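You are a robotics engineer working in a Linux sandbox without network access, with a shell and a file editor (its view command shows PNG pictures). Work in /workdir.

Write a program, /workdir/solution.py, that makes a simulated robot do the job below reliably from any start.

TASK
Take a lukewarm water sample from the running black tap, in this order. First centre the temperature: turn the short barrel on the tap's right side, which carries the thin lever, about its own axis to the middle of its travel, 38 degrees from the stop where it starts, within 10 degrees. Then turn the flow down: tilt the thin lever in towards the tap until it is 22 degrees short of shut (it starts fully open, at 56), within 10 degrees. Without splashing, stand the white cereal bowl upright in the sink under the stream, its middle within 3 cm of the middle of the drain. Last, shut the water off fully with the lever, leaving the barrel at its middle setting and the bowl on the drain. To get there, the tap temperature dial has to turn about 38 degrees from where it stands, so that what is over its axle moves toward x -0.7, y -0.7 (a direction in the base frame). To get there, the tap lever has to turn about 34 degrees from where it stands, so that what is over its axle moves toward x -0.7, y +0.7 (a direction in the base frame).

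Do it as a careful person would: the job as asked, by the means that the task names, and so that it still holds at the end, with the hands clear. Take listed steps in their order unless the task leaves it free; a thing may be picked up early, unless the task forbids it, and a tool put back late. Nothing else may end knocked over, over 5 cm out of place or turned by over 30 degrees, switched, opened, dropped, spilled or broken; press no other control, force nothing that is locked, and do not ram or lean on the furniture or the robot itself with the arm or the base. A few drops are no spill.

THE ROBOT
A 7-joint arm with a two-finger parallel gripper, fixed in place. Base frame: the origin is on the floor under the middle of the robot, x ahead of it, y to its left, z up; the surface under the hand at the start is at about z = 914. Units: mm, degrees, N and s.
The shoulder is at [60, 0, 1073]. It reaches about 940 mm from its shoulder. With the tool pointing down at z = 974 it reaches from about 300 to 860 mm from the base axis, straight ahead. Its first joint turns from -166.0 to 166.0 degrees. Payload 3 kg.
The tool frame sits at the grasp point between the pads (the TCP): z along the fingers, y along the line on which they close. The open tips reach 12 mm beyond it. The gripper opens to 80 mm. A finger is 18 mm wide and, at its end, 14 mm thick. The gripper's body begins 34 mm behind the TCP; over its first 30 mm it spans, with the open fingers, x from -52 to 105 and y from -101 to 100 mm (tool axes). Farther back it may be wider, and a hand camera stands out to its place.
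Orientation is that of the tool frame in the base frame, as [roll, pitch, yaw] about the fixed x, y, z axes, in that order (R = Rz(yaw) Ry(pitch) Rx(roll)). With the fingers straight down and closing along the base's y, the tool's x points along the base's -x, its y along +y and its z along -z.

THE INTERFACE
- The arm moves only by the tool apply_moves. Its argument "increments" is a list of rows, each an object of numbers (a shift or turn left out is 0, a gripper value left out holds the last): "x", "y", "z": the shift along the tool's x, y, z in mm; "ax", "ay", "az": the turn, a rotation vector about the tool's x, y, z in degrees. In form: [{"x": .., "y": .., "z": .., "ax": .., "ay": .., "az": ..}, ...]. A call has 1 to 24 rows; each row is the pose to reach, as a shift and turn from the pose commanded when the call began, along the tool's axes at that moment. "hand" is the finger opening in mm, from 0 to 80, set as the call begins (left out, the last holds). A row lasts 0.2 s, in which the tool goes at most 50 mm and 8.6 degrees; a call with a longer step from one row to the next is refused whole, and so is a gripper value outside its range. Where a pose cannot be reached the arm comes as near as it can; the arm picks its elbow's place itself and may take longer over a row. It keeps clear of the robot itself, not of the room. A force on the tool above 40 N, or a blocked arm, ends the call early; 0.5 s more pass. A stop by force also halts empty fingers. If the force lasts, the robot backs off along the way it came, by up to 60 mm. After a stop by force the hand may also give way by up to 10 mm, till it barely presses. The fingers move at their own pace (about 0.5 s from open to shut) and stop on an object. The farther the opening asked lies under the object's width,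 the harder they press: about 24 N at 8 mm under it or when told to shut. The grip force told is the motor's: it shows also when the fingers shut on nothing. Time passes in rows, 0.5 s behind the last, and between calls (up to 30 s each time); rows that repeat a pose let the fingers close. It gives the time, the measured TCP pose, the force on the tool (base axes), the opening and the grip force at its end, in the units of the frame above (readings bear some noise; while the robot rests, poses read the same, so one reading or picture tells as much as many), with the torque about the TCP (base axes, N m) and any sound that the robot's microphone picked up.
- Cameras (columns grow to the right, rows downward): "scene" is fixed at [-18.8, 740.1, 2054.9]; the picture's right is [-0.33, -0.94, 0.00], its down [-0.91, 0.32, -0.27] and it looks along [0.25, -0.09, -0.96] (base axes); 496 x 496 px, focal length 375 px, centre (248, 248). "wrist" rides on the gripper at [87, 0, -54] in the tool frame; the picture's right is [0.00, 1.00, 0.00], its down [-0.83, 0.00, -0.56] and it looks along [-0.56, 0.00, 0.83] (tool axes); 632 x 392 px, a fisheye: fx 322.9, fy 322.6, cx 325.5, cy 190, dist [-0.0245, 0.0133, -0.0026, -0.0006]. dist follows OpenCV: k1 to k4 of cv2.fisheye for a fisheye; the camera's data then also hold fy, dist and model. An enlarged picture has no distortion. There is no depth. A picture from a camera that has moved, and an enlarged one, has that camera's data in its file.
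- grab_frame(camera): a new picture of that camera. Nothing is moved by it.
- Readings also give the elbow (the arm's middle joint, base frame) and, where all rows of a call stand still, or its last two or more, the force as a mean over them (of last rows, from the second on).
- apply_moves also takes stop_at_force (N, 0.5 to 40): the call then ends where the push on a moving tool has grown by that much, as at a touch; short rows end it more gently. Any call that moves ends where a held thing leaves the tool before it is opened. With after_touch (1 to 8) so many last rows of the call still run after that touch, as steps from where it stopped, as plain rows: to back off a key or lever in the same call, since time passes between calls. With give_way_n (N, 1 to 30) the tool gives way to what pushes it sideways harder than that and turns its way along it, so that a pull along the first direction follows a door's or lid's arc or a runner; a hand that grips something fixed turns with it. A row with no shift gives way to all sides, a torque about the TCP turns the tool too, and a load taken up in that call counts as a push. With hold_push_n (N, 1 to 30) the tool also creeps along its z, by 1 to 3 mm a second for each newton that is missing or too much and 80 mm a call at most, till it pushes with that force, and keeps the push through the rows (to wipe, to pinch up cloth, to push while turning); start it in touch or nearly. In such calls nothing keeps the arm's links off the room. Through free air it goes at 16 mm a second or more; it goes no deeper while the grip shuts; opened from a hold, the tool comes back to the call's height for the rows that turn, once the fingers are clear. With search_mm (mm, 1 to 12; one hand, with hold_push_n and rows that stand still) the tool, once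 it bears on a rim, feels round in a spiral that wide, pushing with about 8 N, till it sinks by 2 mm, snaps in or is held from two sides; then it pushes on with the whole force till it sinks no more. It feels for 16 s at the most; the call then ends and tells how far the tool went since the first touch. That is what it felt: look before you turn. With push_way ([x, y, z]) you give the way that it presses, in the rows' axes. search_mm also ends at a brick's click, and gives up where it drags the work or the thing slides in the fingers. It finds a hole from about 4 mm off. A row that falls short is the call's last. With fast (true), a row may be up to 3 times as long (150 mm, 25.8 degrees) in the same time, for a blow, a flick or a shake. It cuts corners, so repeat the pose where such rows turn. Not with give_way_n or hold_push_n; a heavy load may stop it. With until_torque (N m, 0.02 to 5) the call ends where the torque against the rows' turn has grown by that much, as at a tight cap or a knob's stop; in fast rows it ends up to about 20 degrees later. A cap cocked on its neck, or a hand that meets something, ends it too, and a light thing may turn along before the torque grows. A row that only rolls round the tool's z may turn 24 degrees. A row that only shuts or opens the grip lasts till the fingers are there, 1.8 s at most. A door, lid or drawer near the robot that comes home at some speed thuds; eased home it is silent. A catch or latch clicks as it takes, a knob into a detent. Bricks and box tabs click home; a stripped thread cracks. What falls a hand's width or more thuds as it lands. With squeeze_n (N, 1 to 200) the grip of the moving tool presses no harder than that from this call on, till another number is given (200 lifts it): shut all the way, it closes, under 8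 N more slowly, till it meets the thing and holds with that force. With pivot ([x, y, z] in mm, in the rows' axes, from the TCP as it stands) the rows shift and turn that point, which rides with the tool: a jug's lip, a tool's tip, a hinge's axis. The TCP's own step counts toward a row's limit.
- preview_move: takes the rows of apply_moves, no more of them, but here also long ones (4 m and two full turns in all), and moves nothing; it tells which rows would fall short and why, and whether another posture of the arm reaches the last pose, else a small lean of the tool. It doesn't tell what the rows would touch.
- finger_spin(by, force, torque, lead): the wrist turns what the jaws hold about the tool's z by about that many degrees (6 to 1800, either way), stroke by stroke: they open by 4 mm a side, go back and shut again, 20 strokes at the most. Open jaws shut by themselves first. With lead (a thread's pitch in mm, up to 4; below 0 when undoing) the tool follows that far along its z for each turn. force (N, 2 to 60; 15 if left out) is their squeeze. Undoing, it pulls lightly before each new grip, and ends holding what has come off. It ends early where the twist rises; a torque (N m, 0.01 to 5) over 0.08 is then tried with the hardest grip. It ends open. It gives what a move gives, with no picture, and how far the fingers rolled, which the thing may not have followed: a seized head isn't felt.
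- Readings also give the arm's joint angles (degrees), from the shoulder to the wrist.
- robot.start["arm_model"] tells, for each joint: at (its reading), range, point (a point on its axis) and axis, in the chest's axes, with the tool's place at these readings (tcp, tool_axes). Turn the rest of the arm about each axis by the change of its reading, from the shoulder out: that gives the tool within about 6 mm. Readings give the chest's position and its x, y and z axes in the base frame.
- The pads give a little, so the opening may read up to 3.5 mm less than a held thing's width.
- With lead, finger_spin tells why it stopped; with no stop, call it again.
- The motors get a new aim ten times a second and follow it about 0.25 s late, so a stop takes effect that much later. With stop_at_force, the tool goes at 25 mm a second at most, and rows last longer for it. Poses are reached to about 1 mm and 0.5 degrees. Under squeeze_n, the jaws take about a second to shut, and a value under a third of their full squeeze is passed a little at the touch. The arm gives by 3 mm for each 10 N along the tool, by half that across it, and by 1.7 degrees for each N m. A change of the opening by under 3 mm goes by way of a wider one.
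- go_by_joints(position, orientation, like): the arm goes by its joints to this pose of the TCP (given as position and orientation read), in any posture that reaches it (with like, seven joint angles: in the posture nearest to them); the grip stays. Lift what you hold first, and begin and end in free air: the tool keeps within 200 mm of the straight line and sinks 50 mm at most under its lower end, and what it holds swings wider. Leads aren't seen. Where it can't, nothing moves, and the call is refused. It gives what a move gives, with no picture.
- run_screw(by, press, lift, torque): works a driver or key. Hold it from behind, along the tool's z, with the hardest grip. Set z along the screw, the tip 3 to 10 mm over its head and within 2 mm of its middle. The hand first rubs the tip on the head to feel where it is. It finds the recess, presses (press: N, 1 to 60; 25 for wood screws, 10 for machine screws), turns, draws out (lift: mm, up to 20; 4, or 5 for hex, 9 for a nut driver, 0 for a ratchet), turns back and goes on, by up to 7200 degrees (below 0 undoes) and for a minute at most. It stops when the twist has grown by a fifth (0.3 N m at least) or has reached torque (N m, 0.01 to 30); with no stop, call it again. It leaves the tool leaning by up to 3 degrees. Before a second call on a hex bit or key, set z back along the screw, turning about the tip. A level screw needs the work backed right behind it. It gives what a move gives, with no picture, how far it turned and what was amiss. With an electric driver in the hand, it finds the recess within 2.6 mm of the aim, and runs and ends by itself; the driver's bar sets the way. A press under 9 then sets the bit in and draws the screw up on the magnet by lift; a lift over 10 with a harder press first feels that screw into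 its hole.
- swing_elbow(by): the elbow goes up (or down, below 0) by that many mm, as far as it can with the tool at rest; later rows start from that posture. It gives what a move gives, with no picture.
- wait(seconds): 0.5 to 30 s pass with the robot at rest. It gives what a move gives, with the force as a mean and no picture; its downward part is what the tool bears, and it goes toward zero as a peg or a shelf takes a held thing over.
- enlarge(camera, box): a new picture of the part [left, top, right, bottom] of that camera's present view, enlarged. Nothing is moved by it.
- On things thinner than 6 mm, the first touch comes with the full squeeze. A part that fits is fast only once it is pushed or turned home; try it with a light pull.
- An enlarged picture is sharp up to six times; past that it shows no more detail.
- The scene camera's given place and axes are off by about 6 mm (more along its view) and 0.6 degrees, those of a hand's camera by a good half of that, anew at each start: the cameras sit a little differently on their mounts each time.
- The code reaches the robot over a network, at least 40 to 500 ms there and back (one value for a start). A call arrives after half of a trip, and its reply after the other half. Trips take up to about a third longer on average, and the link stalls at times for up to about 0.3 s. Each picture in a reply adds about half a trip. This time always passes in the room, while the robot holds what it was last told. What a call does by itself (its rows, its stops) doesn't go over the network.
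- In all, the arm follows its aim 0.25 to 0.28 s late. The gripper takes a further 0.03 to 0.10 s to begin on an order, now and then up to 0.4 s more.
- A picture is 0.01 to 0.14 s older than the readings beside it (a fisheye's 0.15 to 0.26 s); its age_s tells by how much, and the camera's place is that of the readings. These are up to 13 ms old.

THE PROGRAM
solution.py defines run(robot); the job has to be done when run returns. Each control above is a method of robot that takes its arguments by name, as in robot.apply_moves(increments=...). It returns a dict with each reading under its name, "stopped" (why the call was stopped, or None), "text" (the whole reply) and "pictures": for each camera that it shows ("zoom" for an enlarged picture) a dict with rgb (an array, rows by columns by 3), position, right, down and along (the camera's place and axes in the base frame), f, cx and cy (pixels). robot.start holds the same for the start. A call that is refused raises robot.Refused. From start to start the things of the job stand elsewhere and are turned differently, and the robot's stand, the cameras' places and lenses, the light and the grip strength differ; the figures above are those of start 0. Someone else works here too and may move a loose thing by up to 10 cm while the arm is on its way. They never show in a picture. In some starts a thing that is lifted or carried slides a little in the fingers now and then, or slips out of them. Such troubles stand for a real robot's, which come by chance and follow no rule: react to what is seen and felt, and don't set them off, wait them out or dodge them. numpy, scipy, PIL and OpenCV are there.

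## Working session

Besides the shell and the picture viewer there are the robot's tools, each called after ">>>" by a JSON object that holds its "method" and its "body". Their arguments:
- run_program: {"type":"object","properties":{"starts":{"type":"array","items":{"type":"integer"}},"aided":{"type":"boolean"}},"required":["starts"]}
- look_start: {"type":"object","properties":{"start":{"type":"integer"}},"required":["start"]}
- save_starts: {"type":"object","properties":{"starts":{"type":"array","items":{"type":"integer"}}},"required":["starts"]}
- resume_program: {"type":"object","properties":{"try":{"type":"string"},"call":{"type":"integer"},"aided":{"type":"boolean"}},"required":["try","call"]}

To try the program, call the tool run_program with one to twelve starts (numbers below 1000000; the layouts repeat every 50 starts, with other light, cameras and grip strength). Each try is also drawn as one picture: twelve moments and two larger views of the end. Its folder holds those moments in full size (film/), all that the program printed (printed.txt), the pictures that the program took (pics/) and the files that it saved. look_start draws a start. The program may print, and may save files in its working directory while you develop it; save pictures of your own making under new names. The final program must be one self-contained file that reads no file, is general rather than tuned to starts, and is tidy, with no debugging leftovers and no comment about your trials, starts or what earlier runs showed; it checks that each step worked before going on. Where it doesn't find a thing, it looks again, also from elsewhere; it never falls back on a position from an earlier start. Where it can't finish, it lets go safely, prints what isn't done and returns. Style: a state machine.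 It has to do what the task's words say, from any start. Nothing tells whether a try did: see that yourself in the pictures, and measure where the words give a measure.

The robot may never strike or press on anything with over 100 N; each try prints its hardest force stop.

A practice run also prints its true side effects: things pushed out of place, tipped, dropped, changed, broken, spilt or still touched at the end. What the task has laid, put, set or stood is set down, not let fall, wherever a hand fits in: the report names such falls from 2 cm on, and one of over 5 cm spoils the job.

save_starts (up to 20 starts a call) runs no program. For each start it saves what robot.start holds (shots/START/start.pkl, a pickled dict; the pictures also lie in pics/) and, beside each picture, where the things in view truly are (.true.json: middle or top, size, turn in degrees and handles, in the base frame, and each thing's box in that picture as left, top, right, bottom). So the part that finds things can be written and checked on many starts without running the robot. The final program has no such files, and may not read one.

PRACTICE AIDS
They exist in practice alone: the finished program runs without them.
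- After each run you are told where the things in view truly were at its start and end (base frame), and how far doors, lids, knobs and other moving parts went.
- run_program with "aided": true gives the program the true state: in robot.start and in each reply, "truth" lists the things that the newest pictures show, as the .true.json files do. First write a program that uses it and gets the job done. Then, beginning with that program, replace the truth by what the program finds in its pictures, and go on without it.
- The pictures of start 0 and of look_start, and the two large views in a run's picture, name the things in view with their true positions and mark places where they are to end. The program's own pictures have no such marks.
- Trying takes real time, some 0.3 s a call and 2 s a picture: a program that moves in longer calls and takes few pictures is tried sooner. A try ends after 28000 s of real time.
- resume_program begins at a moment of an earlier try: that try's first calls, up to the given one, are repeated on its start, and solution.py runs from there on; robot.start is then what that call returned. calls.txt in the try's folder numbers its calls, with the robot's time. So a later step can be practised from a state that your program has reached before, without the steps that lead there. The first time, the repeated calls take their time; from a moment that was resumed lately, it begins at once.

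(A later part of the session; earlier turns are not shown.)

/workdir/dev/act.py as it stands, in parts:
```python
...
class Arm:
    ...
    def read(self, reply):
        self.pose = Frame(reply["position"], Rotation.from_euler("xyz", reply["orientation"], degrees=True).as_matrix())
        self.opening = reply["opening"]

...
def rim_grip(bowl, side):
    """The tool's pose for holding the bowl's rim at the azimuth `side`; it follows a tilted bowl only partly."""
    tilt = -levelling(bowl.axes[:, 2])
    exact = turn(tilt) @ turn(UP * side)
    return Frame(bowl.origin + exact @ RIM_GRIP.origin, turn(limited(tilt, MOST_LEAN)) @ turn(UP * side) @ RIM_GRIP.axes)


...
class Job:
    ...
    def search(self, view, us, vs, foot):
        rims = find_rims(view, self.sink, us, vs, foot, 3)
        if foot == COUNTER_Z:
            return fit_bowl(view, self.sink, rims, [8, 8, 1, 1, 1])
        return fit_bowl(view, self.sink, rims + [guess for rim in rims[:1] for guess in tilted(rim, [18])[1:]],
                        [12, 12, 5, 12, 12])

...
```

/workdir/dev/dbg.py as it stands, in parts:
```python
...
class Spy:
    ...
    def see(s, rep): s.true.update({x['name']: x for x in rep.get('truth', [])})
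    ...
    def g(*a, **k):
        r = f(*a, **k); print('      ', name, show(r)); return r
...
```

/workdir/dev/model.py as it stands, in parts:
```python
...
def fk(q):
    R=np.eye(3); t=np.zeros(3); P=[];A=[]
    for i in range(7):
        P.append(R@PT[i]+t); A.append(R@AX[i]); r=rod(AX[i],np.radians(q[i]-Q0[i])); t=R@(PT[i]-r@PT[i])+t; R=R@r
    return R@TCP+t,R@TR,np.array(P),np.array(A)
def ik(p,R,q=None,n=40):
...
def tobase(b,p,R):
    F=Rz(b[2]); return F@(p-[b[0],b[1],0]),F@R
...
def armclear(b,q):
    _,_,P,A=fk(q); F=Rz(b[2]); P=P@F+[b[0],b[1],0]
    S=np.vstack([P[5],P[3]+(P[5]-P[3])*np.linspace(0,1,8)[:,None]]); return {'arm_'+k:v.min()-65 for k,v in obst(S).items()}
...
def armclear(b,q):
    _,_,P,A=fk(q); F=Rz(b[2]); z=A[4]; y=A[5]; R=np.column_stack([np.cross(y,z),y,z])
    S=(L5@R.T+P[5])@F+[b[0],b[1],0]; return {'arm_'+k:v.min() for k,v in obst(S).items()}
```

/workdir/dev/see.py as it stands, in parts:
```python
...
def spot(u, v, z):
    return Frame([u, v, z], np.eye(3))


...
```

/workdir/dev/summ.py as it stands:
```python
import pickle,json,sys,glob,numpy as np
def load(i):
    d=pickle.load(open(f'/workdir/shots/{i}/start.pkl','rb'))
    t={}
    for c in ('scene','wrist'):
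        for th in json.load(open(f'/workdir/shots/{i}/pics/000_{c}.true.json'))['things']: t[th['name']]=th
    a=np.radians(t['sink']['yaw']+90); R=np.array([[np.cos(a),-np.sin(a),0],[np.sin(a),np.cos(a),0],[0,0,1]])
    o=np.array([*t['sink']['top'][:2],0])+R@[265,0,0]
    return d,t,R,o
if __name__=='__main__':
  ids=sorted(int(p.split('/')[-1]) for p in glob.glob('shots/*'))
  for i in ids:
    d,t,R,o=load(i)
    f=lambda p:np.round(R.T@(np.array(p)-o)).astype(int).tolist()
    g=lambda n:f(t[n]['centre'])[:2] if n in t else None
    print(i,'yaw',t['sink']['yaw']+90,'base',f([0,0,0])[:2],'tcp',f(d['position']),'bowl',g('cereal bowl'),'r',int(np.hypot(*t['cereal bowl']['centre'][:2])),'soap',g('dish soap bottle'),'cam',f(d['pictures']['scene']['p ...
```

```bash
cd /workdir; cat dev/model.py; cat dev/t12.py
```

```text
import sys; sys.path.insert(0,'/workdir/dev')
from lib import *; from summ import load
AM=load(0)[0]['arm_model']; CH=np.array([0,0,1073.])
Q0=np.array(AM['at']); PT=np.array(AM['point'])+CH; AX=np.array([unit(a) for a in AM['axis']]); TCP=np.array(AM['tcp'])+CH; TR=Rot.from_matrix(np.array(AM['tool_axes']).T).as_matrix(); RG=np.array(AM['range'])
def rod(a,t):
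    K=np.array([[0,-a[2],a[1]],[a[2],0,-a[0]],[-a[1],a[0],0]]); return np.eye(3)+np.sin(t)*K+(1-np.cos(t))*K@K
def fk(q):
    R=np.eye(3); t=np.zeros(3); P=[];A=[]
    for i in range(7):
        P.append(R@PT[i]+t); A.append(R@AX[i]); r=rod(AX[i],np.radians(q[i]-Q0[i])); t=R@(PT[i]-r@PT[i])+t; R=R@r
    return R@TCP+t,R@TR,np.array(P),np.array(A)
def ik(p,R,q=None,n=40):
    if q is None:
        az=np.degrees(np.arctan2(p[1],p[0]-60)); q=np.array([az,15,0,90,0,70,0.])
        _,R0,_,_=fk(q); 
        M=R0.T@R; q[6]=np.clip(np.degrees(np.arctan2(M[1,0]-M[0,1],M[0,0]+M[1,1])),-200,119)
        if q[6]>=119: q[6]=110
    q=q.copy()
    for it in range(n):
        p0,R0,P,A=fk(q); e=np.r_[(p-p0)/300,cv2.Rodrigues(R@R0.T)[0].ravel()]
        J=np.vstack([np.cross(A,p0-P).T/300,A.T]); Ji=J.T@np.linalg.inv(J@J.T+1e-3*np.eye(6))
        g=np.zeros(7); g[2]=-np.radians(q[2])*.3; g[4]=-np.radians(q[4])*.1
        dq=Ji@e+(np.eye(7)-Ji@J)@g*(it<n-6); dq*=min(1,.3/abs(dq).max()); q=np.clip(q+np.degrees(dq),RG[:,0],RG[:,1])
    return q,np.linalg.norm(e)*300
def box(lo,hi,s=8):
    g=np.meshgrid(*[np.linspace(a,b,max(2,int((b-a)/s)+1)) for a,b in zip(lo,hi)],indexing='ij'); P=np.stack(g,-1).reshape(-1,3)
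    return P[(np.isclose(P,lo)|np.isclose(P,hi)).any(1)]
def tube(r,z0,z1,c=(0,0)):
    a,z=np.meshgrid(np.linspace(0,6.283,24),np.linspace(z0,z1,int(abs(z1-z0)/12)+2)); return np.column_stack([c[0]+r*np.cos(a).ravel(),c[1]+r*np.sin(a).ravel(),z.ravel()])
HAND=np.vstack([box((-19,-101,-50),(19,101,-35)),box((-22,-101,-100),(22,101,-50)),box((-31,-45,-100),(31,45,-55)),box((-52,-22,-88),(-28,22,-46)),box((70,-15,-84),(105,15,-48)),box((28,-6,-100),(75,6,-72)),tube(46,-100,-290),tube(25,-105,-145,(45,45)),tube(25,-105,-145,(45,-45))])
def fingers(op): 
    f=np.vstack([box((-9,op/2,-10),(9,op/2+14,12),5),box((-10,op/2+8,-34),(10,op/2+27,-14),6)]); return np.vstack([f,f*[1,-1,1]])
def seg(P,a,b,r):
    a=np.array(a,float);e=np.array(b,float)-a; t=np.clip((P-a)@e/(e@e),0,1); return np.linalg.norm(P-a-t[:,None]*e,axis=1)-r
def cyl(P,a,b,r):
    a=np.array(a,float);b=np.array(b,float); L=np.linalg.norm(b-a); e=(b-a)/L; q=P-(a+b)/2; h=q@e
    x=np.linalg.norm(q-h[...,None]*e,axis=-1)-r; y=np.abs(h)-L/2
    return np.minimum(np.maximum(x,y),0)+np.hypot(np.maximum(x,0),np.maximum(y,0))
def sbox(P,lo,hi):
    d=np.maximum(np.array(lo)-P,P-np.array(hi)); return np.linalg.norm(np.maximum(d,0),axis=1)+np.minimum(d.max(1),0)
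NECK=[(0,-4.5,1000),(0,-4.5,1135),(-9,-6,1161),(-36,-10,1180),(-75,-15,1188),(-114,-21,1185),(-145,-25,1173),(-164,-28,1158),(-172,-29,1130)]
def obst(P):
    return dict(wall=np.minimum(72-P[:,0],sbox(P,(55,-2000,0),(99,2000,1020))),sill=sbox(P,(40,-2000,1185),(99,2000,2000)),
      counter=np.min([sbox(P,(-40,-2000,0),(99,2000,918)),sbox(P,(-540,-2000,0),(99,-375,918)),sbox(P,(-540,-2000,0),(-470,2000,918)),sbox(P,(-540,375,0),(99,2000,918)),sbox(P,(-540,-999,0),(99,999,695))],0),
      body=cyl(P,(0,-4.5,914),(0,-4.5,1019),23),neck=np.min([seg(P,a,b,12.5) for a,b in zip(NECK,NECK[1:])],0),
      stream=seg(P,(-176,-29,1125),(-178,-27,695),4),sprayer=sbox(P,(-30,-345,914),(45,-280,1083)),shelf=sbox(P,(-145,-2000,1300),(99,-465,2000)))
def lever(al,be):
    B=Rot.from_rotvec([0,-be,0],degrees=True).as_matrix(); L=B@Rot.from_rotvec([al,0,0],degrees=True).as_matrix()
    return np.array([0,-67,975])+B@[0,0,9],L
BASES=[(-855,-450,45),(-805,-500,-45),(-705,-650,0),(-755,-650,-45),(-755,-650,-90),(-855,-250,45),(-805,-600,-45),(-755,-550,0),(-855,-450,-45),(-855,-351,45),(-755,-650,0)]
def tobase(b,p,R):
    F=Rz(b[2]); return F@(p-[b[0],b[1],0]),F@R
def clear(p,R,op=None,extra=None):
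    P=HAND if op is None else np.vstack([HAND,fingers(op)]); P=P@R.T+p
    o={k:v.min() for k,v in obst(P).items()}
    if extra: o.update(extra(P))
    return o
def armclear(b,q):
    _,_,P,A=fk(q); F=Rz(b[2]); P=P@F+[b[0],b[1],0]
    S=np.vstack([P[5],P[3]+(P[5]-P[3])*np.linspace(0,1,8)[:,None]]); return {'arm_'+k:v.min()-65 for k,v in obst(S).items()}
def dirv(az,el): az,el=np.radians([az,el]); return np.array([np.cos(az)*np.cos(el),np.sin(az)*np.cos(el),-np.sin(el)])
def _l5():
    sw=lambda P:P[:,[0,2,1]]
    return np.vstack([sw(tube(50,30,110)),sw(tube(35,110,128)),sw(tube(47,-50,30)),box((-32,55,-200),(32,112,0),14),box((-45,10,-230),(45,90,-170),14),tube(56,-200,-330)])
L5=_l5()
def armclear(b,q):
    _,_,P,A=fk(q); F=Rz(b[2]); z=A[4]; y=A[5]; R=np.column_stack([np.cross(y,z),y,z])
    S=(L5@R.T+P[5])@F+[b[0],b[1],0]; return {'arm_'+k:v.min() for k,v in obst(S).items()}
import sys; sys.path.insert(0,'dev'); sys.path.insert(0,'.')
import model as M, numpy as np, types
from summ import load
src=open('dev/see.py').read()+open('dev/act.py').read(); S=types.ModuleType('S'); exec(src,S.__dict__)
from scipy.spatial.transform import Rotation
for i in [int(a) for a in sys.argv[1:]] or range(36):
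    d,t,F,o=load(i); j=S.Job(types.SimpleNamespace(start=d)); j.sink=S.Frame(o,F); j.drain=S.DRAIN; sp=S.spot
    b=[*j.sink.into([0,0,0])[:2],t['sink']['yaw']+90]; u,v,_=j.sink.into(t['cereal bowl']['centre']); B=sp(u,v,914); side=j.side_at(B); G=S.lever_grip; U=S.UP
    way=dict(start=j.tool(),A=S.OVERVIEW,cal=G(56,0).moved(-150*U),L0=S.LEVER_VIEWS[0],L1=S.LEVER_VIEWS[1],L0b=S.LEVER_VIEWS[0],mouth=j.basin_mouth(),dr=j.carrying(sp(-235,-10,780)),m2=j.basin_mouth(),hub=S.HUB,hov=S.rim_grip(sp(u,v,1089),side),pre=S.rim_grip(B,side).moved(-55*U),grip=S.rim_grip(B,side),
      c1=j.carrying(sp(min(u,-330),v,950)),c2=j.carrying(sp(-310,-270,950)),c3=j.carrying(sp(-270,-110,840)),c4=j.carrying(sp(-265,-4,780)),c5=j.carrying(sp(-165,-4,715)),c6=j.carrying(sp(-165,-4,685)),ck=j.carrying(sp(-230,-4,820)),m3=j.basin_mouth(),hub2=S.HUB,s0=S.SEARCH_VIEWS[0],h3=S.HUB,s1=S.SEARCH_VIEWS[1],h4=S.HUB,s2=S.SEARCH_VIEWS[2])
    q=np.array(d['joint angles']); prev=way['start']; bad={}
    for n,p in way.items():
        sh,ro=prev.gap(p)
        for k in (.33,.67,1):
            f=prev.moved(sh*k,ro*k); w=j.sink@f; q,e=M.ik(w.origin,w.axes,q,15); c={**M.clear(f.origin,f.axes,40),**M.armclear(b,q)}; m=min(c,key=c.get)
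            if e>2 or c[m]<22 or q[5]<10 or q[3]>145 or not -190<q[6]<110: bad[n]=f'e{e:.0f} {m}{c[m]:.0f} q4={q[3]:.0f} q6={q[5]:.0f}'
        prev=p
    print(i,'side',side,bad)
```

View /workdir/runs/018_start10/film.png

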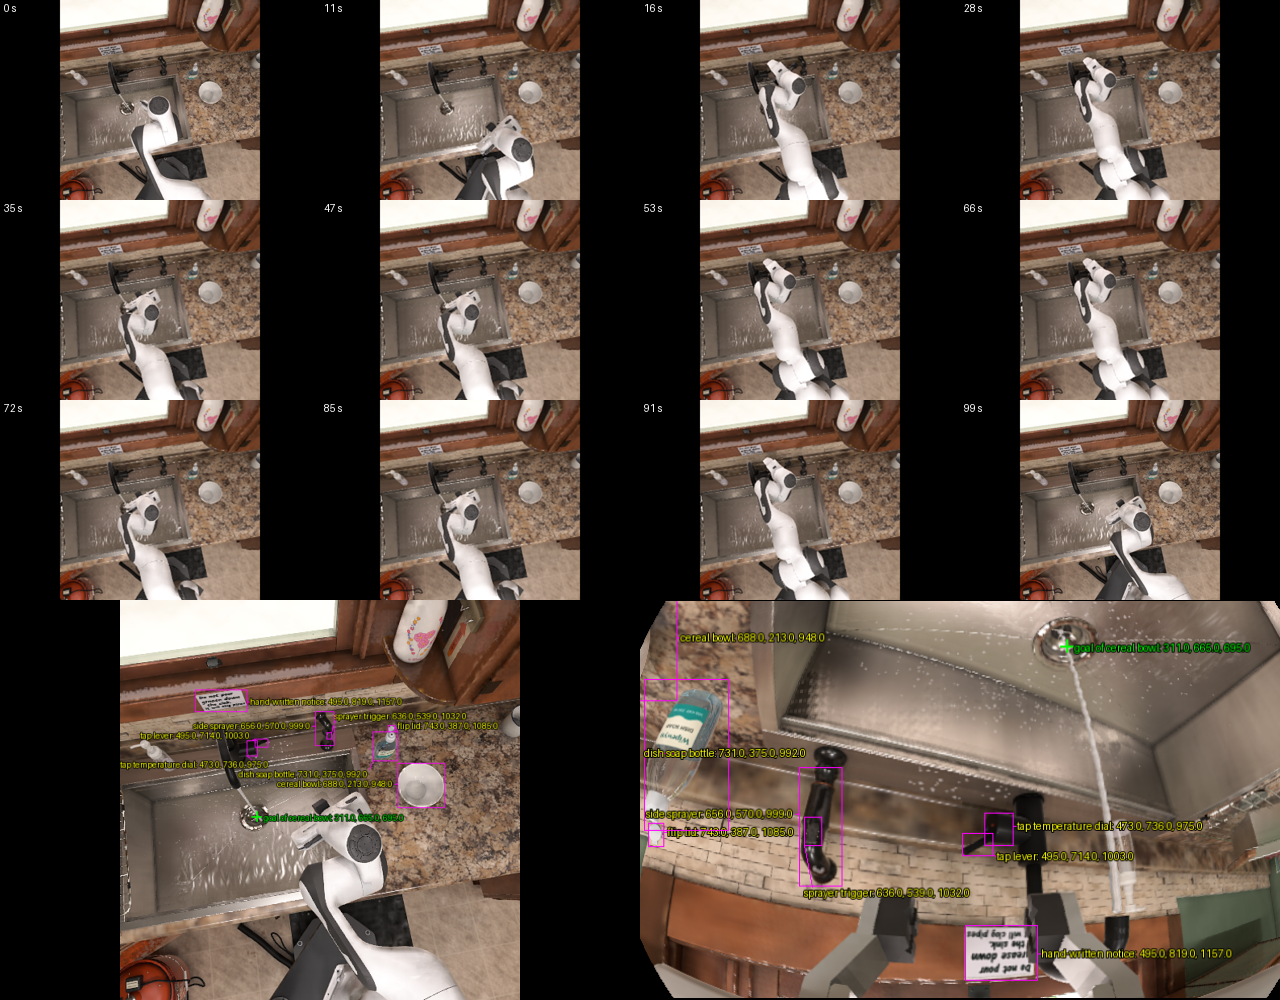

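View /workdir/runs/018_start10/film/03_28s.png

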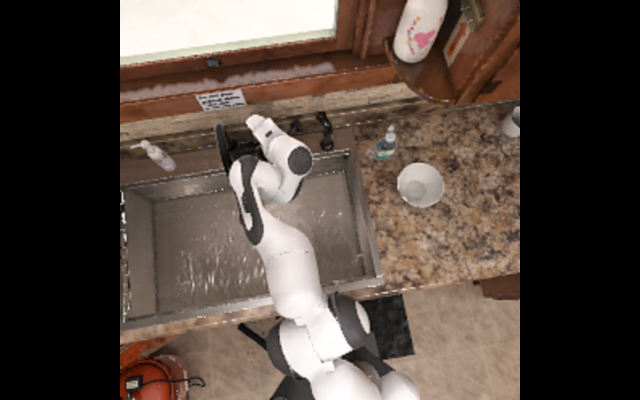

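```bash
cd /workdir; cat dev/summ.py; cat > dev/t15.py <<'EOF'
import sys,re,glob; sys.path.insert(0,'dev')
import model as M, numpy as np
from summ import load
for f in sorted(glob.glob('runs/01[78]_*/printed.txt')):
    i=int(f.split('start')[1].split('/')[0]); d,t,F,o=load(i%50); b=[*((-o)@F)[:2],t['sink']['yaw']+90]
    j1=(np.array([60,0,0])-o)@F
    out=[]
    for l in open(f):
        m=re.search(r'mv t([\d.]+).* q (\[[^\]]*\])',l)
        if m:
            q=np.array(eval(m.group(2)),float); c=M.armclear(b,q); k=min(c,key=c.get)
            if c[k]<35: out.append((float(m.group(1)),k[4:],int(c[k]),q.astype(int).tolist()))
    print(i,j1.round(),b[2])
    for k in set(x[1] for x in out): print('   ',min((x for x in out if x[1]==k),key=lambda x:x[2]))
EOF
python3 dev/t15.py
```

```text
import pickle,json,sys,glob,numpy as np
def load(i):
    d=pickle.load(open(f'/workdir/shots/{i}/start.pkl','rb'))
    t={}
    for c in ('scene','wrist'):
        for th in json.load(open(f'/workdir/shots/{i}/pics/000_{c}.true.json'))['things']: t[th['name']]=th
    a=np.radians(t['sink']['yaw']+90); R=np.array([[np.cos(a),-np.sin(a),0],[np.sin(a),np.cos(a),0],[0,0,1]])
    o=np.array([*t['sink']['top'][:2],0])+R@[265,0,0]
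    return d,t,R,o
if __name__=='__main__':
  ids=sorted(int(p.split('/')[-1]) for p in glob.glob('shots/*'))
  for i in ids:
    d,t,R,o=load(i)
    f=lambda p:np.round(R.T@(np.array(p)-o)).astype(int).tolist()
    g=lambda n:f(t[n]['centre'])[:2] if n in t else None
    print(i,'yaw',t['sink']['yaw']+90,'base',f([0,0,0])[:2],'tcp',f(d['position']),'bowl',g('cereal bowl'),'r',int(np.hypot(*t['cereal bowl']['centre'][:2])),'soap',g('dish soap bottle'),'cam',f(d['pictures']['scene']['position']),int(d['pictures']['scene']['f']),'dial',t['tap temperature dial']['now'],t['tap lever']['now'])
3 [-745. -500.    0.] 0.0
    (124.8, 'neck', 13, [53, 44, -26, 83, 37, 17, -87])
    (98.7, 'counter', 3, [70, 59, -27, 83, 6, 42, -31])
5 [-695. -650.    0.] 0.0
    (101.8, 'counter', -5, [66, 77, -16, 47, -8, 55, -21])
0 [-812. -492.    0.] 45.0
    (100.7, 'counter', 1, [93, 60, -3, 70, -23, 50, -16])
1 [-762. -457.    0.] -45.0
    (117.9, 'neck', 5, [-3, 40, -17, 86, 34, 16, -94])
    (103.5, 'counter', 1, [14, 58, -17, 85, -14, 39, -18])
10 [-812. -293.    0.] 45.0
    (65.8, 'neck', -4, [78, 39, -26, 85, 59, 28, -153])
11 [-695. -650.    0.] 0.0
    (104.9, 'counter', -11, [71, 80, -28, 45, 9, 56, -28])
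14 [-713. -558.    0.] -45.0
    (108.0, 'counter', 0, [23, 63, -20, 76, -4, 41, -25])
18 [-645. -650.    0.] 0.0
    (125.6, 'counter', 33, [50, 64, 15, 69, -40, 46, -4])
2 [-645. -650.    0.] 0.0
    (94.8, 'counter', 6, [67, 68, -9, 64, -19, 48, -12])
7 [-795. -450.    0.] 0.0
    (114.2, 'neck', 8, [41, 45, -19, 78, 36, 20, -94])
    (100.2, 'counter', 2, [57, 61, -19, 80, -5, 37, -24])
```

```bash
cd /workdir; cat > dev/t16.py <<'EOF'
import sys; sys.path.insert(0,'dev'); sys.path.insert(0,'.')
import model as M, numpy as np, types, cv2
from summ import load
src=open('dev/see.py').read()+open('dev/act.py').read(); S=types.ModuleType('S'); exec(src,S.__dict__)
def ik3(p,R,q3,q=None):
    if q is None: q,_=M.ik(p,R)
    q=q.copy(); idx=[0,1,3,4,5,6]
    for it in range(60):
        q[2]+=np.clip(q3-q[2],-3,3)
        p0,R0,P,A=M.fk(q); e=np.r_[(p-p0)/300,cv2.Rodrigues(R@R0.T)[0].ravel()]
        if q[2]==q3 and np.linalg.norm(e)<1e-4: break
        J=np.vstack([np.cross(A,p0-P).T/300,A.T])[:,idx]; dq=J.T@np.linalg.solve(J@J.T+1e-4*np.eye(6),e); dq*=min(1,.3/abs(dq).max()); q[idx]+=np.degrees(dq); q=np.clip(q,M.RG[:,0],M.RG[:,1])
    return q,np.linalg.norm(e)*300
bases={}
for i in range(36):
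    d,t,F,o=load(i); b=(*(((-o)@F)[:2]/5).round()*5,t['sink']['yaw']+90); bases.setdefault(b,[]).append(i)
if __name__=='__main__':
  G=S.lever_grip
  for b,ids in sorted(bases.items()):
    print([int(x) for x in b],ids)
    for n,f in dict(open=G(56,0),mid=G(56,38),shut=G(-3,38),drain=S.rim_grip(S.spot(-165,-4,685),np.clip(132+np.degrees(np.arctan2(-4-b[1]+60*np.sin(np.radians(b[2])),-165-b[0]-60*np.cos(np.radians(b[2])))),156,180))).items():
        p,R=M.tobase(b,f.origin,f.axes); row=[]
        for q3 in (-40,-20,0,20,40):
            q,e=ik3(p,R,q3); c=M.armclear(b,q); k=min(c,key=c.get); row.append(f'{k[4:7]}{c[k]:4.0f} q5 {q[4]:3.0f} q6 {q[5]:3.0f}'+('!' if e>2 else ' '))
        print('   %5s'%n,' | '.join(row))
EOF
python3 dev/t16.py
```

```text
[-855, -450, -45] [27, 34]
    open nec -12 q5  65 q6  33  | nec -10 q5  44 q6  25  | nec   7 q5  18 q6  20  | nec  40 q5 -12 q6  20  | nec  68 q5 -42 q6  25 
     mid nec  -7 q5  67 q6  30  | nec  -2 q5  47 q6  22  | nec  18 q5  21 q6  16  | nec  54 q5 -13 q6  15  | nec  88 q5 -45 q6  21 
    shut nec  -2 q5  62 q6  29  | nec   5 q5  40 q6  22  | nec  21 q5  13 q6  17  | nec  46 q5 -18 q6  18  | nec  69 q5 -47 q6  24 
   drain cou  -7 q5  27 q6  40  | cou   2 q5  -4 q6  37  | cou  17 q5 -30 q6  41  | cou  26 q5 -52 q6  49  | cou  33 q5 -71 q6  59 
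[-855, -450, 0] [7]
    open nec -11 q5  62 q6  31  | nec  -3 q5  40 q6  24  | nec  19 q5  13 q6  19  | nec  54 q5 -18 q6  20  | spr  78 q5 -46 q6  25 
     mid nec  -6 q5  65 q6  28  | nec   6 q5  43 q6  20  | nec  31 q5  15 q6  15  | nec  70 q5 -20 q6  16  | spr  91 q5 -50 q6  22 
    shut nec   3 q5  59 q6  28  | nec  11 q5  35 q6  20  | nec  30 q5   7 q6  17  | nec  58 q5 -24 q6  18  | nec  78 q5 -51 q6  25 
   drain cou  -9 q5  27 q6  42  | cou   1 q5  -3 q6  39  | cou  16 q5 -29 q6  42  | cou  25 q5 -51 q6  50  | cou  33 q5 -71 q6  60 
[-855, -450, 45] [0, 17]
    open nec   1 q5  56 q6  35  | nec  12 q5  33 q6  29  | nec  34 q5   7 q6  26  | nec  57 q5 -20 q6  27  | nec  75 q5 -46 q6  32 
     mid nec   9 q5  59 q6  31  | nec  21 q5  36 q6  24  | nec  45 q5   8 q6  20  | nec  76 q5 -23 q6  22  | spr  93 q5 -50 q6  28 
    shut nec  11 q5  53 q6  32  | nec  21 q5  29 q6  26  | nec  39 q5   2 q6  23  | nec  59 q5 -26 q6  25  | nec  73 q5 -51 q6  31 
   drain cou -15 q5  25 q6  49  | cou  -4 q5  -1 q6  46  | cou   4 q5 -26 q6  49  | cou  16 q5 -48 q6  55  | cou  21 q5 -69 q6  63 
[-855, -350, 45] [6, 25]
    open nec  -9 q5  66 q6  33  | nec  -9 q5  45 q6  25  | nec   3 q5  21 q6  20  | nec  35 q5 -10 q6  19  | nec  66 q5 -40 q6  24 
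     mid nec  -8 q5  68 q6  30  | nec  -4 q5  49 q6  22  | nec  14 q5  23 q6  16  | nec  49 q5 -10 q6  15  | nec  85 q5 -43 q6  20 
    shut nec  -4 q5  63 q6  29  | nec   3 q5  42 q6  21  | nec  18 q5  16 q6  17  | nec  43 q5 -16 q6  17  | nec  67 q5 -46 q6  23 
   drain cou  -6 q5  27 q6  39  | cou   3 q5  -5 q6  36  | cou  18 q5 -31 q6  40  | cou  27 q5 -52 q6  48  | cou  34 q5 -71 q6  58 
[-855, -250, 45] [10]
    open nec -12 q5  72 q6  35  | nec -11 q5  54 q6  27  | nec -10 q5  34 q6  20  | nec   2 q5   6 q6  17  | nec  42 q5 -29 q6  19 
     mid nec  -9 q5  74 q6  32  | nec -10 q5  58 q6  24  | nec  -9 q5  38 q6  17  | nec  13 q5   9 q6  13  | nec  56 q5 -30 q6  16 
    shut nec -11 q5  70 q6  30  | nec -10 q5  53 q6  22  | nec  -1 q5  32 q6  16  | nec  17 q5   2 q6  13  | nec  48 q5 -34 q6  17 
   drain cou   9 q5  28 q6  33  | cou  15 q5  -8 q6  30  | cou  26 q5 -35 q6  35  | cou  34 q5 -56 q6  43  | cou  42 q5 -73 q6  55 
[-805, -600, -45] [33]
    open nec   9 q5  52 q6  30  | nec  27 q5  27 q6  24  | nec  55 q5  -1 q6  22  | spr  77 q5 -29 q6  25  | spr  65 q5 -54 q6  31 
     mid nec  19 q5  55 q6  27  | nec  37 q5  29 q6  20  | nec  70 q5  -3 q6  17  | spr  91 q5 -33 q6  21  | spr  77 q5 -58 q6  28 
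    shut nec  20 q5  48 q6  29  | nec  35 q5  21 q6  23  | nec  57 q5  -7 q6  22  | nec  77 q5 -34 q6  25  | nec  89 q5 -57 q6  32 
   drain cou -17 q5  25 q6  50  | cou  -5 q5  -1 q6  47  | cou   7 q5 -26 q6  50  | cou  20 q5 -48 q6  56  | cou  26 q5 -68 q6  64 
[-805, -500, -45] [1]
    open nec  -8 q5  63 q6  27  | nec  -5 q5  41 q6  19  | nec  22 q5  13 q6  15  | nec  63 q5 -21 q6  15  | spr  69 q5 -50 q6  22 
     mid nec  -9 q5  66 q6  24  | nec   5 q5  44 q6  16  | nec  34 q5  14 q6  11  | nec  82 q5 -24 q6  12  | spr  82 q5 -54 q6  19 
    shut nec   1 q5  59 q6  24  | nec  12 q5  35 q6  16  | nec  35 q5   4 q6  13  | nec  67 q5 -29 q6  15  | nec  87 q5 -55 q6  22 
   drain cou  -5 q5  27 q6  38  | cou   2 q5  -5 q6  35  | cou  18 q5 -31 q6  39  | cou  30 q5 -53 q6  47  | cou  40 q5 -72 q6  58 
[-805, -500, 0] [3, 9, 22, 23, 26]
    open nec -10 q5  60 q6  26  | nec   5 q5  36 q6  18  | nec  41 q5   5 q6  14  | nec  79 q5 -28 q6  16  | spr  61 q5 -54 q6  24 
     mid nec  -0 q5  62 q6  23  | nec  16 q5  38 q6  15  | nec  53 q5   4 q6  11  | spr  92 q5 -32 q6  13  | spr  74 q5 -58 q6  21 
    shut nec   8 q5  55 q6  23  | nec  22 q5  28 q6  16  | nec  50 q5  -4 q6  14  | nec  78 q5 -34 q6  17  | nec  94 q5 -58 q6  25 
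   drain cou  -7 q5  27 q6  40  | cou   1 q5  -4 q6  37  | cou  17 q5 -30 q6  41  | cou  30 q5 -52 q6  49  | cou  39 q5 -71 q6  59 
[-755, -650, -90] [31]
    open nec  20 q5  49 q6  32  | nec  39 q5  23 q6  26  | nec  63 q5  -4 q6  25  | spr  75 q5 -31 q6  27  | spr  64 q5 -55 q6  33 
     mid nec  28 q5  51 q6  28  | nec  48 q5  24 q6  21  | nec  79 q5  -6 q6  20  | spr  87 q5 -35 q6  23  | spr  75 q5 -59 q6  30 
    shut nec  27 q5  44 q6  31  | nec  42 q5  18 q6  26  | nec  62 q5 -10 q6  25  | nec  79 q5 -35 q6  29  | nec  89 q5 -58 q6  35 
   drain cou -15 q5  25 q6  54  | cou  -6 q5  -0 q6  52  | cou   3 q5 -24 q6  54  | cou  12 q5 -46 q6  59  | cou  18 q5 -67 q6  66 
[-755, -650, -45] [4, 13, 29]
    open nec  19 q5  48 q6  27  | nec  44 q5  21 q6  21  | nec  76 q5 -10 q6  20  | spr  62 q5 -37 q6  24  | spr  51 q5 -60 q6  31 
     mid nec  29 q5  50 q6  23  | nec  56 q5  20 q6  17  | str  95 q5 -13 q6  16  | spr  75 q5 -42 q6  21  | spr  63 q5 -64 q6  29 
    shut nec  29 q5  42 q6  26  | nec  49 q5  13 q6  21  | nec  75 q5 -16 q6  21  | nec  92 q5 -41 q6  26  | spr  95 q5 -63 q6  33 
   drain cou -16 q5  25 q6  50  | cou  -4 q5  -1 q6  47  | cou  13 q5 -26 q6  50  | cou  24 q5 -48 q6  56  | cou  31 q5 -68 q6  64 
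[-755, -650, 0] [5, 11, 12]
    open nec  35 q5  43 q6  28  | nec  58 q5  15 q6  23  | spr  73 q5 -14 q6  23  | spr  58 q5 -40 q6  27  | spr  49 q5 -62 q6  34 
     mid nec  43 q5  44 q6  24  | nec  72 q5  14 q6  19  | spr  87 q5 -18 q6  19  | spr  70 q5 -44 q6  24  | spr  61 q5 -65 q6  32 
    shut nec  41 q5  37 q6  28  | nec  59 q5   9 q6  24  | nec  80 q5 -19 q6  25  | nec  95 q5 -43 q6  30  | spr  93 q5 -64 q6  37 
   drain cou -17 q5  24 q6  58  | cou  -6 q5  -0 q6  56  | cou   5 q5 -23 q6  58  | cou  15 q5 -45 q6  63  | cou  21 q5 -66 q6  68 
[-755, -600, -45] [14]
    open nec   2 q5  54 q6  24  | nec  25 q5  28 q6  17  | nec  65 q5  -6 q6  14  | spr  65 q5 -36 q6  18  | spr  50 q5 -60 q6  26 
     mid nec  14 q5  56 q6  21  | nec  37 q5  28 q6  13  | nec  84 q5  -9 q6  11  | spr  77 q5 -41 q6  16  | spr  63 q5 -64 q6  24 
    shut nec  17 q5  48 q6  22  | nec  38 q5  18 q6  16  | nec  68 q5 -14 q6  15  | nec  91 q5 -41 q6  20  | spr  93 q5 -63 q6  28 
   drain cou -10 q5  26 q6  43  | cou   3 q5  -3 q6  40  | cou  18 q5 -29 q6  43  | cou  30 q5 -50 q6  50  | cou  40 q5 -70 q6  60 
[-755, -600, 0] [8, 21, 28, 35]
    open nec  15 q5  49 q6  24  | nec  43 q5  21 q6  17  | spr  79 q5 -12 q6  16  | spr  57 q5 -40 q6  21  | spr  47 q5 -62 q6  29 
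     mid nec  25 q5  51 q6  21  | nec  55 q5  20 q6  14  | spr  92 q5 -16 q6  13  | spr  70 q5 -44 q6  19  | spr  59 q5 -66 q6  27 
    shut nec  27 q5  42 q6  23  | nec  50 q5  12 q6  18  | nec  78 q5 -19 q6  18  | nec  97 q5 -44 q6  23  | spr  91 q5 -64 q6  31 
   drain cou -13 q5  26 q6  46  | cou   0 q5  -2 q6  44  | cou  17 q5 -27 q6  47  | cou  29 q5 -49 q6  53  | cou  37 q5 -69 q6  62 
[-755, -550, 0] [19, 20, 32]
    open nec  -1 q5  56 q6  21  | nec  23 q5  28 q6  14  | nec  68 q5  -7 q6  12  | spr  60 q5 -38 q6  16  | spr  47 q5 -62 q6  24 
     mid nec  10 q5  57 q6  18  | nec  36 q5  29 q6  11  | nec  88 q5 -11 q6   9  | spr  73 q5 -43 q6  14  | spr  59 q5 -66 q6  22 
    shut nec  16 q5  48 q6  20  | nec  38 q5  18 q6  13  | nec  72 q5 -17 q6  13  | nec  95 q5 -44 q6  18  | spr  90 q5 -64 q6  26 
   drain cou  -9 q5  27 q6  40  | cou   4 q5  -4 q6  37  | cou  21 q5 -30 q6  41  | cou  35 q5 -52 q6  48  | cou  44 q5 -71 q6  59 
[-705, -650, 0] [2, 15, 16, 18, 24, 30]
    open nec  32 q5  42 q6  21  | nec  66 q5  10 q6  16  | spr  61 q5 -22 q6  17  | spr  45 q5 -47 q6  23  | spr  42 q5 -67 q6  31 
     mid nec  43 q5  43 q6  18  | nec  84 q5   7 q6  13  | spr  74 q5 -27 q6  15  | spr  58 q5 -51 q6  21  | spr  53 q5 -70 q6  29 
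    shut nec  41 q5  34 q6  22  | nec  69 q5   2 q6  18  | nec  93 q5 -27 q6  20  | spr  90 q5 -49 q6  26  | spr  86 q5 -68 q6  34 
   drain cou  -9 q5  25 q6  52  | cou   5 q5  -1 q6  50  | cou  21 q5 -25 q6  52  | cou  32 q5 -47 q6  58  | cou  40 q5 -67 q6  66 
```

```bash
cd /workdir; cat > dev/t17.py <<'EOF'
import sys,re,glob; sys.path.insert(0,'dev')
import model as M, numpy as np, cv2
def track(q,p1,R1,n=30):
    p0,R0,_,_=M.fk(q); rv=cv2.Rodrigues(R1@R0.T)[0].ravel(); q=q.copy()
    for k in range(1,n+1):
        p=p0+(p1-p0)*k/n; R=cv2.Rodrigues(rv*k/n)[0]@R0
        for it in range(2):
            pc,Rc,P,A=M.fk(q); e=np.r_[(p-pc)/300,cv2.Rodrigues(R@Rc.T)[0].ravel()]
            J=np.vstack([np.cross(A,pc-P).T/300,A.T]); q+=np.degrees(np.linalg.pinv(J)@e)
    return q
if __name__=='__main__':
  for f in sys.argv[1:]:
    prev=None
    for l in open(f):
        if l.startswith('Step'): print(l.strip())
        m=re.search(r'mv t([\d.]+) (\d+).* q (\[[^\]]*\])',l)
        if m:
            q=np.array(eval(m.group(3)),float)
            if prev is not None and abs(q-prev).max()>12:
                p,R,_,_=M.fk(q); g=track(prev,p,R); print('  ',m.group(1),m.group(2),q.astype(int).tolist(),'pinv q3',int(g[2]),'q5',int(g[4]))
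            prev=q
EOF
python3 dev/t17.py runs/018_start11/printed.txt runs/018_start7/printed.txt; python3 -c "
import sys; sys.path.insert(0,'dev')
from summ import load
d=load(0)[0]; print(d['arm_model']); print([k for k in d])"
```

```text
Step: find_sink
Step: measure_tap
   16.3 16 [55, 27, -18, 92, 0, 21, -82] pinv q3 -18 q5 0
   21.4 17 [94, 27, -51, 109, 10, 23, 23] pinv q3 -51 q5 10
Step: centre_dial
   28.8 17 [48, 43, -13, 76, 2, 20, -85] pinv q3 -9 q5 -2
   37.2 12 [52, 49, -18, 72, 10, 19, -60] pinv q3 -18 q5 10
   40.3 3 [60, 28, -23, 96, 4, 17, -56] pinv q3 -24 q5 5
Step: centre_dial
   43.7 13 [96, 28, -52, 109, 13, 23, 20] pinv q3 -50 q5 11
Step: lower_flow
   50.6 13 [54, 41, -18, 82, 7, 18, -62] pinv q3 -16 q5 4
   62.7 4 [62, 29, -24, 92, 2, 20, -52] pinv q3 -24 q5 2
Step: lower_flow
   66.1 13 [93, 27, -50, 109, 10, 23, 22] pinv q3 -49 q5 9
Step: find_drain
   71.3 18 [81, 57, -27, 74, 4, 52, -25] pinv q3 -24 q5 1
Step: find_bowl
Step: reach_bowl
   76.5 16 [94, -16, -43, 127, -34, 43, 45] pinv q3 -49 q5 -37
   79.3 10 [86, -46, -33, 141, -40, 91, 9] pinv q3 -32 q5 -39
Step: pick_bowl
   81.9 6 [87, -41, -44, 155, -51, 70, 12] pinv q3 -43 q5 -50
Step: carry_bowl
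   93.2 12 [110, -2, -56, 132, -28, 51, -12] pinv q3 -57 q5 -28
   97.6 15 [88, 55, -34, 80, 10, 51, -27] pinv q3 -32 q5 8
Step: set_bowl
   100.8 9 [72, 76, -29, 48, 10, 57, -29] pinv q3 -30 q5 11
Step: check_bowl
   110.0 5 [82, 56, -30, 71, 6, 57, -27] pinv q3 -30 q5 6
Step: shut_off
   114.4 15 [100, -18, -49, 127, -37, 44, 47] pinv q3 -51 q5 -38
   118.5 13 [60, 43, -25, 79, 13, 21, -60] pinv q3 -23 q5 11
   130.9 4 [66, 32, -28, 88, 7, 22, -54] pinv q3 -29 q5 8
   134.2 13 [98, 30, -55, 109, 17, 22, 18] pinv q3 -54 q5 16
   136.9 5 [161, 27, -118, 130, 22, 37, 6] pinv q3 -123 q5 13
Step: find_sink
Step: measure_tap
   14.2 16 [29, 22, -7, 96, 17, 20, -114] pinv q3 -8 q5 18
   18.7 17 [70, 16, -42, 119, 19, 16, -6] pinv q3 -39 q5 16
Step: centre_dial
   25.1 17 [26, 38, -4, 82, 18, 18, -114] pinv q3 0 q5 12
   33.5 12 [31, 44, -8, 79, 24, 17, -90] pinv q3 -8 q5 24
   36.5 3 [32, 23, -8, 100, 23, 16, -91] pinv q3 -8 q5 23
Step: centre_dial
   39.9 13 [70, 15, -42, 120, 16, 15, -4] pinv q3 -41 q5 15
Step: lower_flow
   45.4 13 [31, 36, -8, 88, 24, 16, -93] pinv q3 -3 q5 18
   57.4 3 [37, 22, -12, 99, 19, 18, -84] pinv q3 -13 q5 20
Step: lower_flow
   60.6 13 [69, 15, -41, 120, 16, 15, -4] pinv q3 -39 q5 14
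Step: find_drain
   65.0 16 [71, 43, -28, 102, -2, 37, -28] pinv q3 -28 q5 -1
Step: find_bowl
Step: reach_bowl
   69.2 14 [68, -25, -43, 135, -27, 38, 16] pinv q3 -42 q5 -26
   73.2 14 [77, -35, -81, 113, -48, 60, -77] pinv q3 -81 q5 -47
Step: pick_bowl
   75.3 6 [81, -36, -93, 125, -57, 44, -68] pinv q3 -92 q5 -57
Step: carry_bowl
   88.5 24 [67, -7, -36, 137, -31, 50, -12] pinv q3 -61 q5 -37
   94.0 14 [69, 36, -24, 108, -9, 36, -23] pinv q3 -22 q5 -10
Step: set_bowl
   96.7 9 [58, 57, -19, 82, -5, 39, -25] pinv q3 -20 q5 -3
Step: check_bowl
   104.2 5 [64, 38, -20, 99, -10, 42, -24] pinv q3 -20 q5 -9
Step: shut_off
   107.7 13 [58, -22, -34, 135, -19, 36, 11] pinv q3 -31 q5 -17
   111.7 13 [44, 36, -21, 87, 36, 19, -96] pinv q3 -17 q5 31
   123.4 3 [49, 25, -24, 97, 29, 19, -90] pinv q3 -25 q5 30
   126.6 13 [80, 19, -52, 119, 30, 16, -14] pinv q3 -52 q5 30
   129.4 5 [79, -30, -52, 134, -38, 40, 24] pinv q3 -52 q5 -39
{'at': [22.39, -13.56, 0.49, 112.05, 0.11, 81.51, 22.85], 'range': [[-164.0, 164.0], [-99.0, 99.0], [-164.0, 164.0], [6.0, 174.0], [-164.0, 164.0], [-33.0, 179.0], [-209.0, 119.0]], 'point': [[60.0, 0.0, 0.0], [60.0, 0.0, 0.0], [-8.5, -28.2, 307.2], [65.4, 3.0, 326.5], [426.5, 155.3, 351.5], [426.5, 155.3, 351.5], [507.6, 189.5, 244.5]], 'axis': [[0.0, 0.0, 1.0], [-0.3809, 0.9246, 0.0], [-0.2168, -0.0893, 0.9721], [-0.3886, 0.9214, -0.002], [0.9114, 0.3841, -0.1476], [-0.3883, 0.9215, -0.0001], [0.0002, 0.0, -1.0]], 'slides': [False, False, False, False, False, False, False], 'tcp': [507.6, 189.5, 144.5], 'tool_axes': [[-1.0, 0.0, -0.0002], [0.0, 1.0, 0.0], [0.0002, 0.0, -1.0]]}
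['stopped', 'text', 'time', 'position', 'orientation', 'contact_force', 'wrist_torque', 'opening', 'grasp_force', 'joint angles', 'elbow', 'chest position', 'chest axes', 'pictures', 'arm_model']
```

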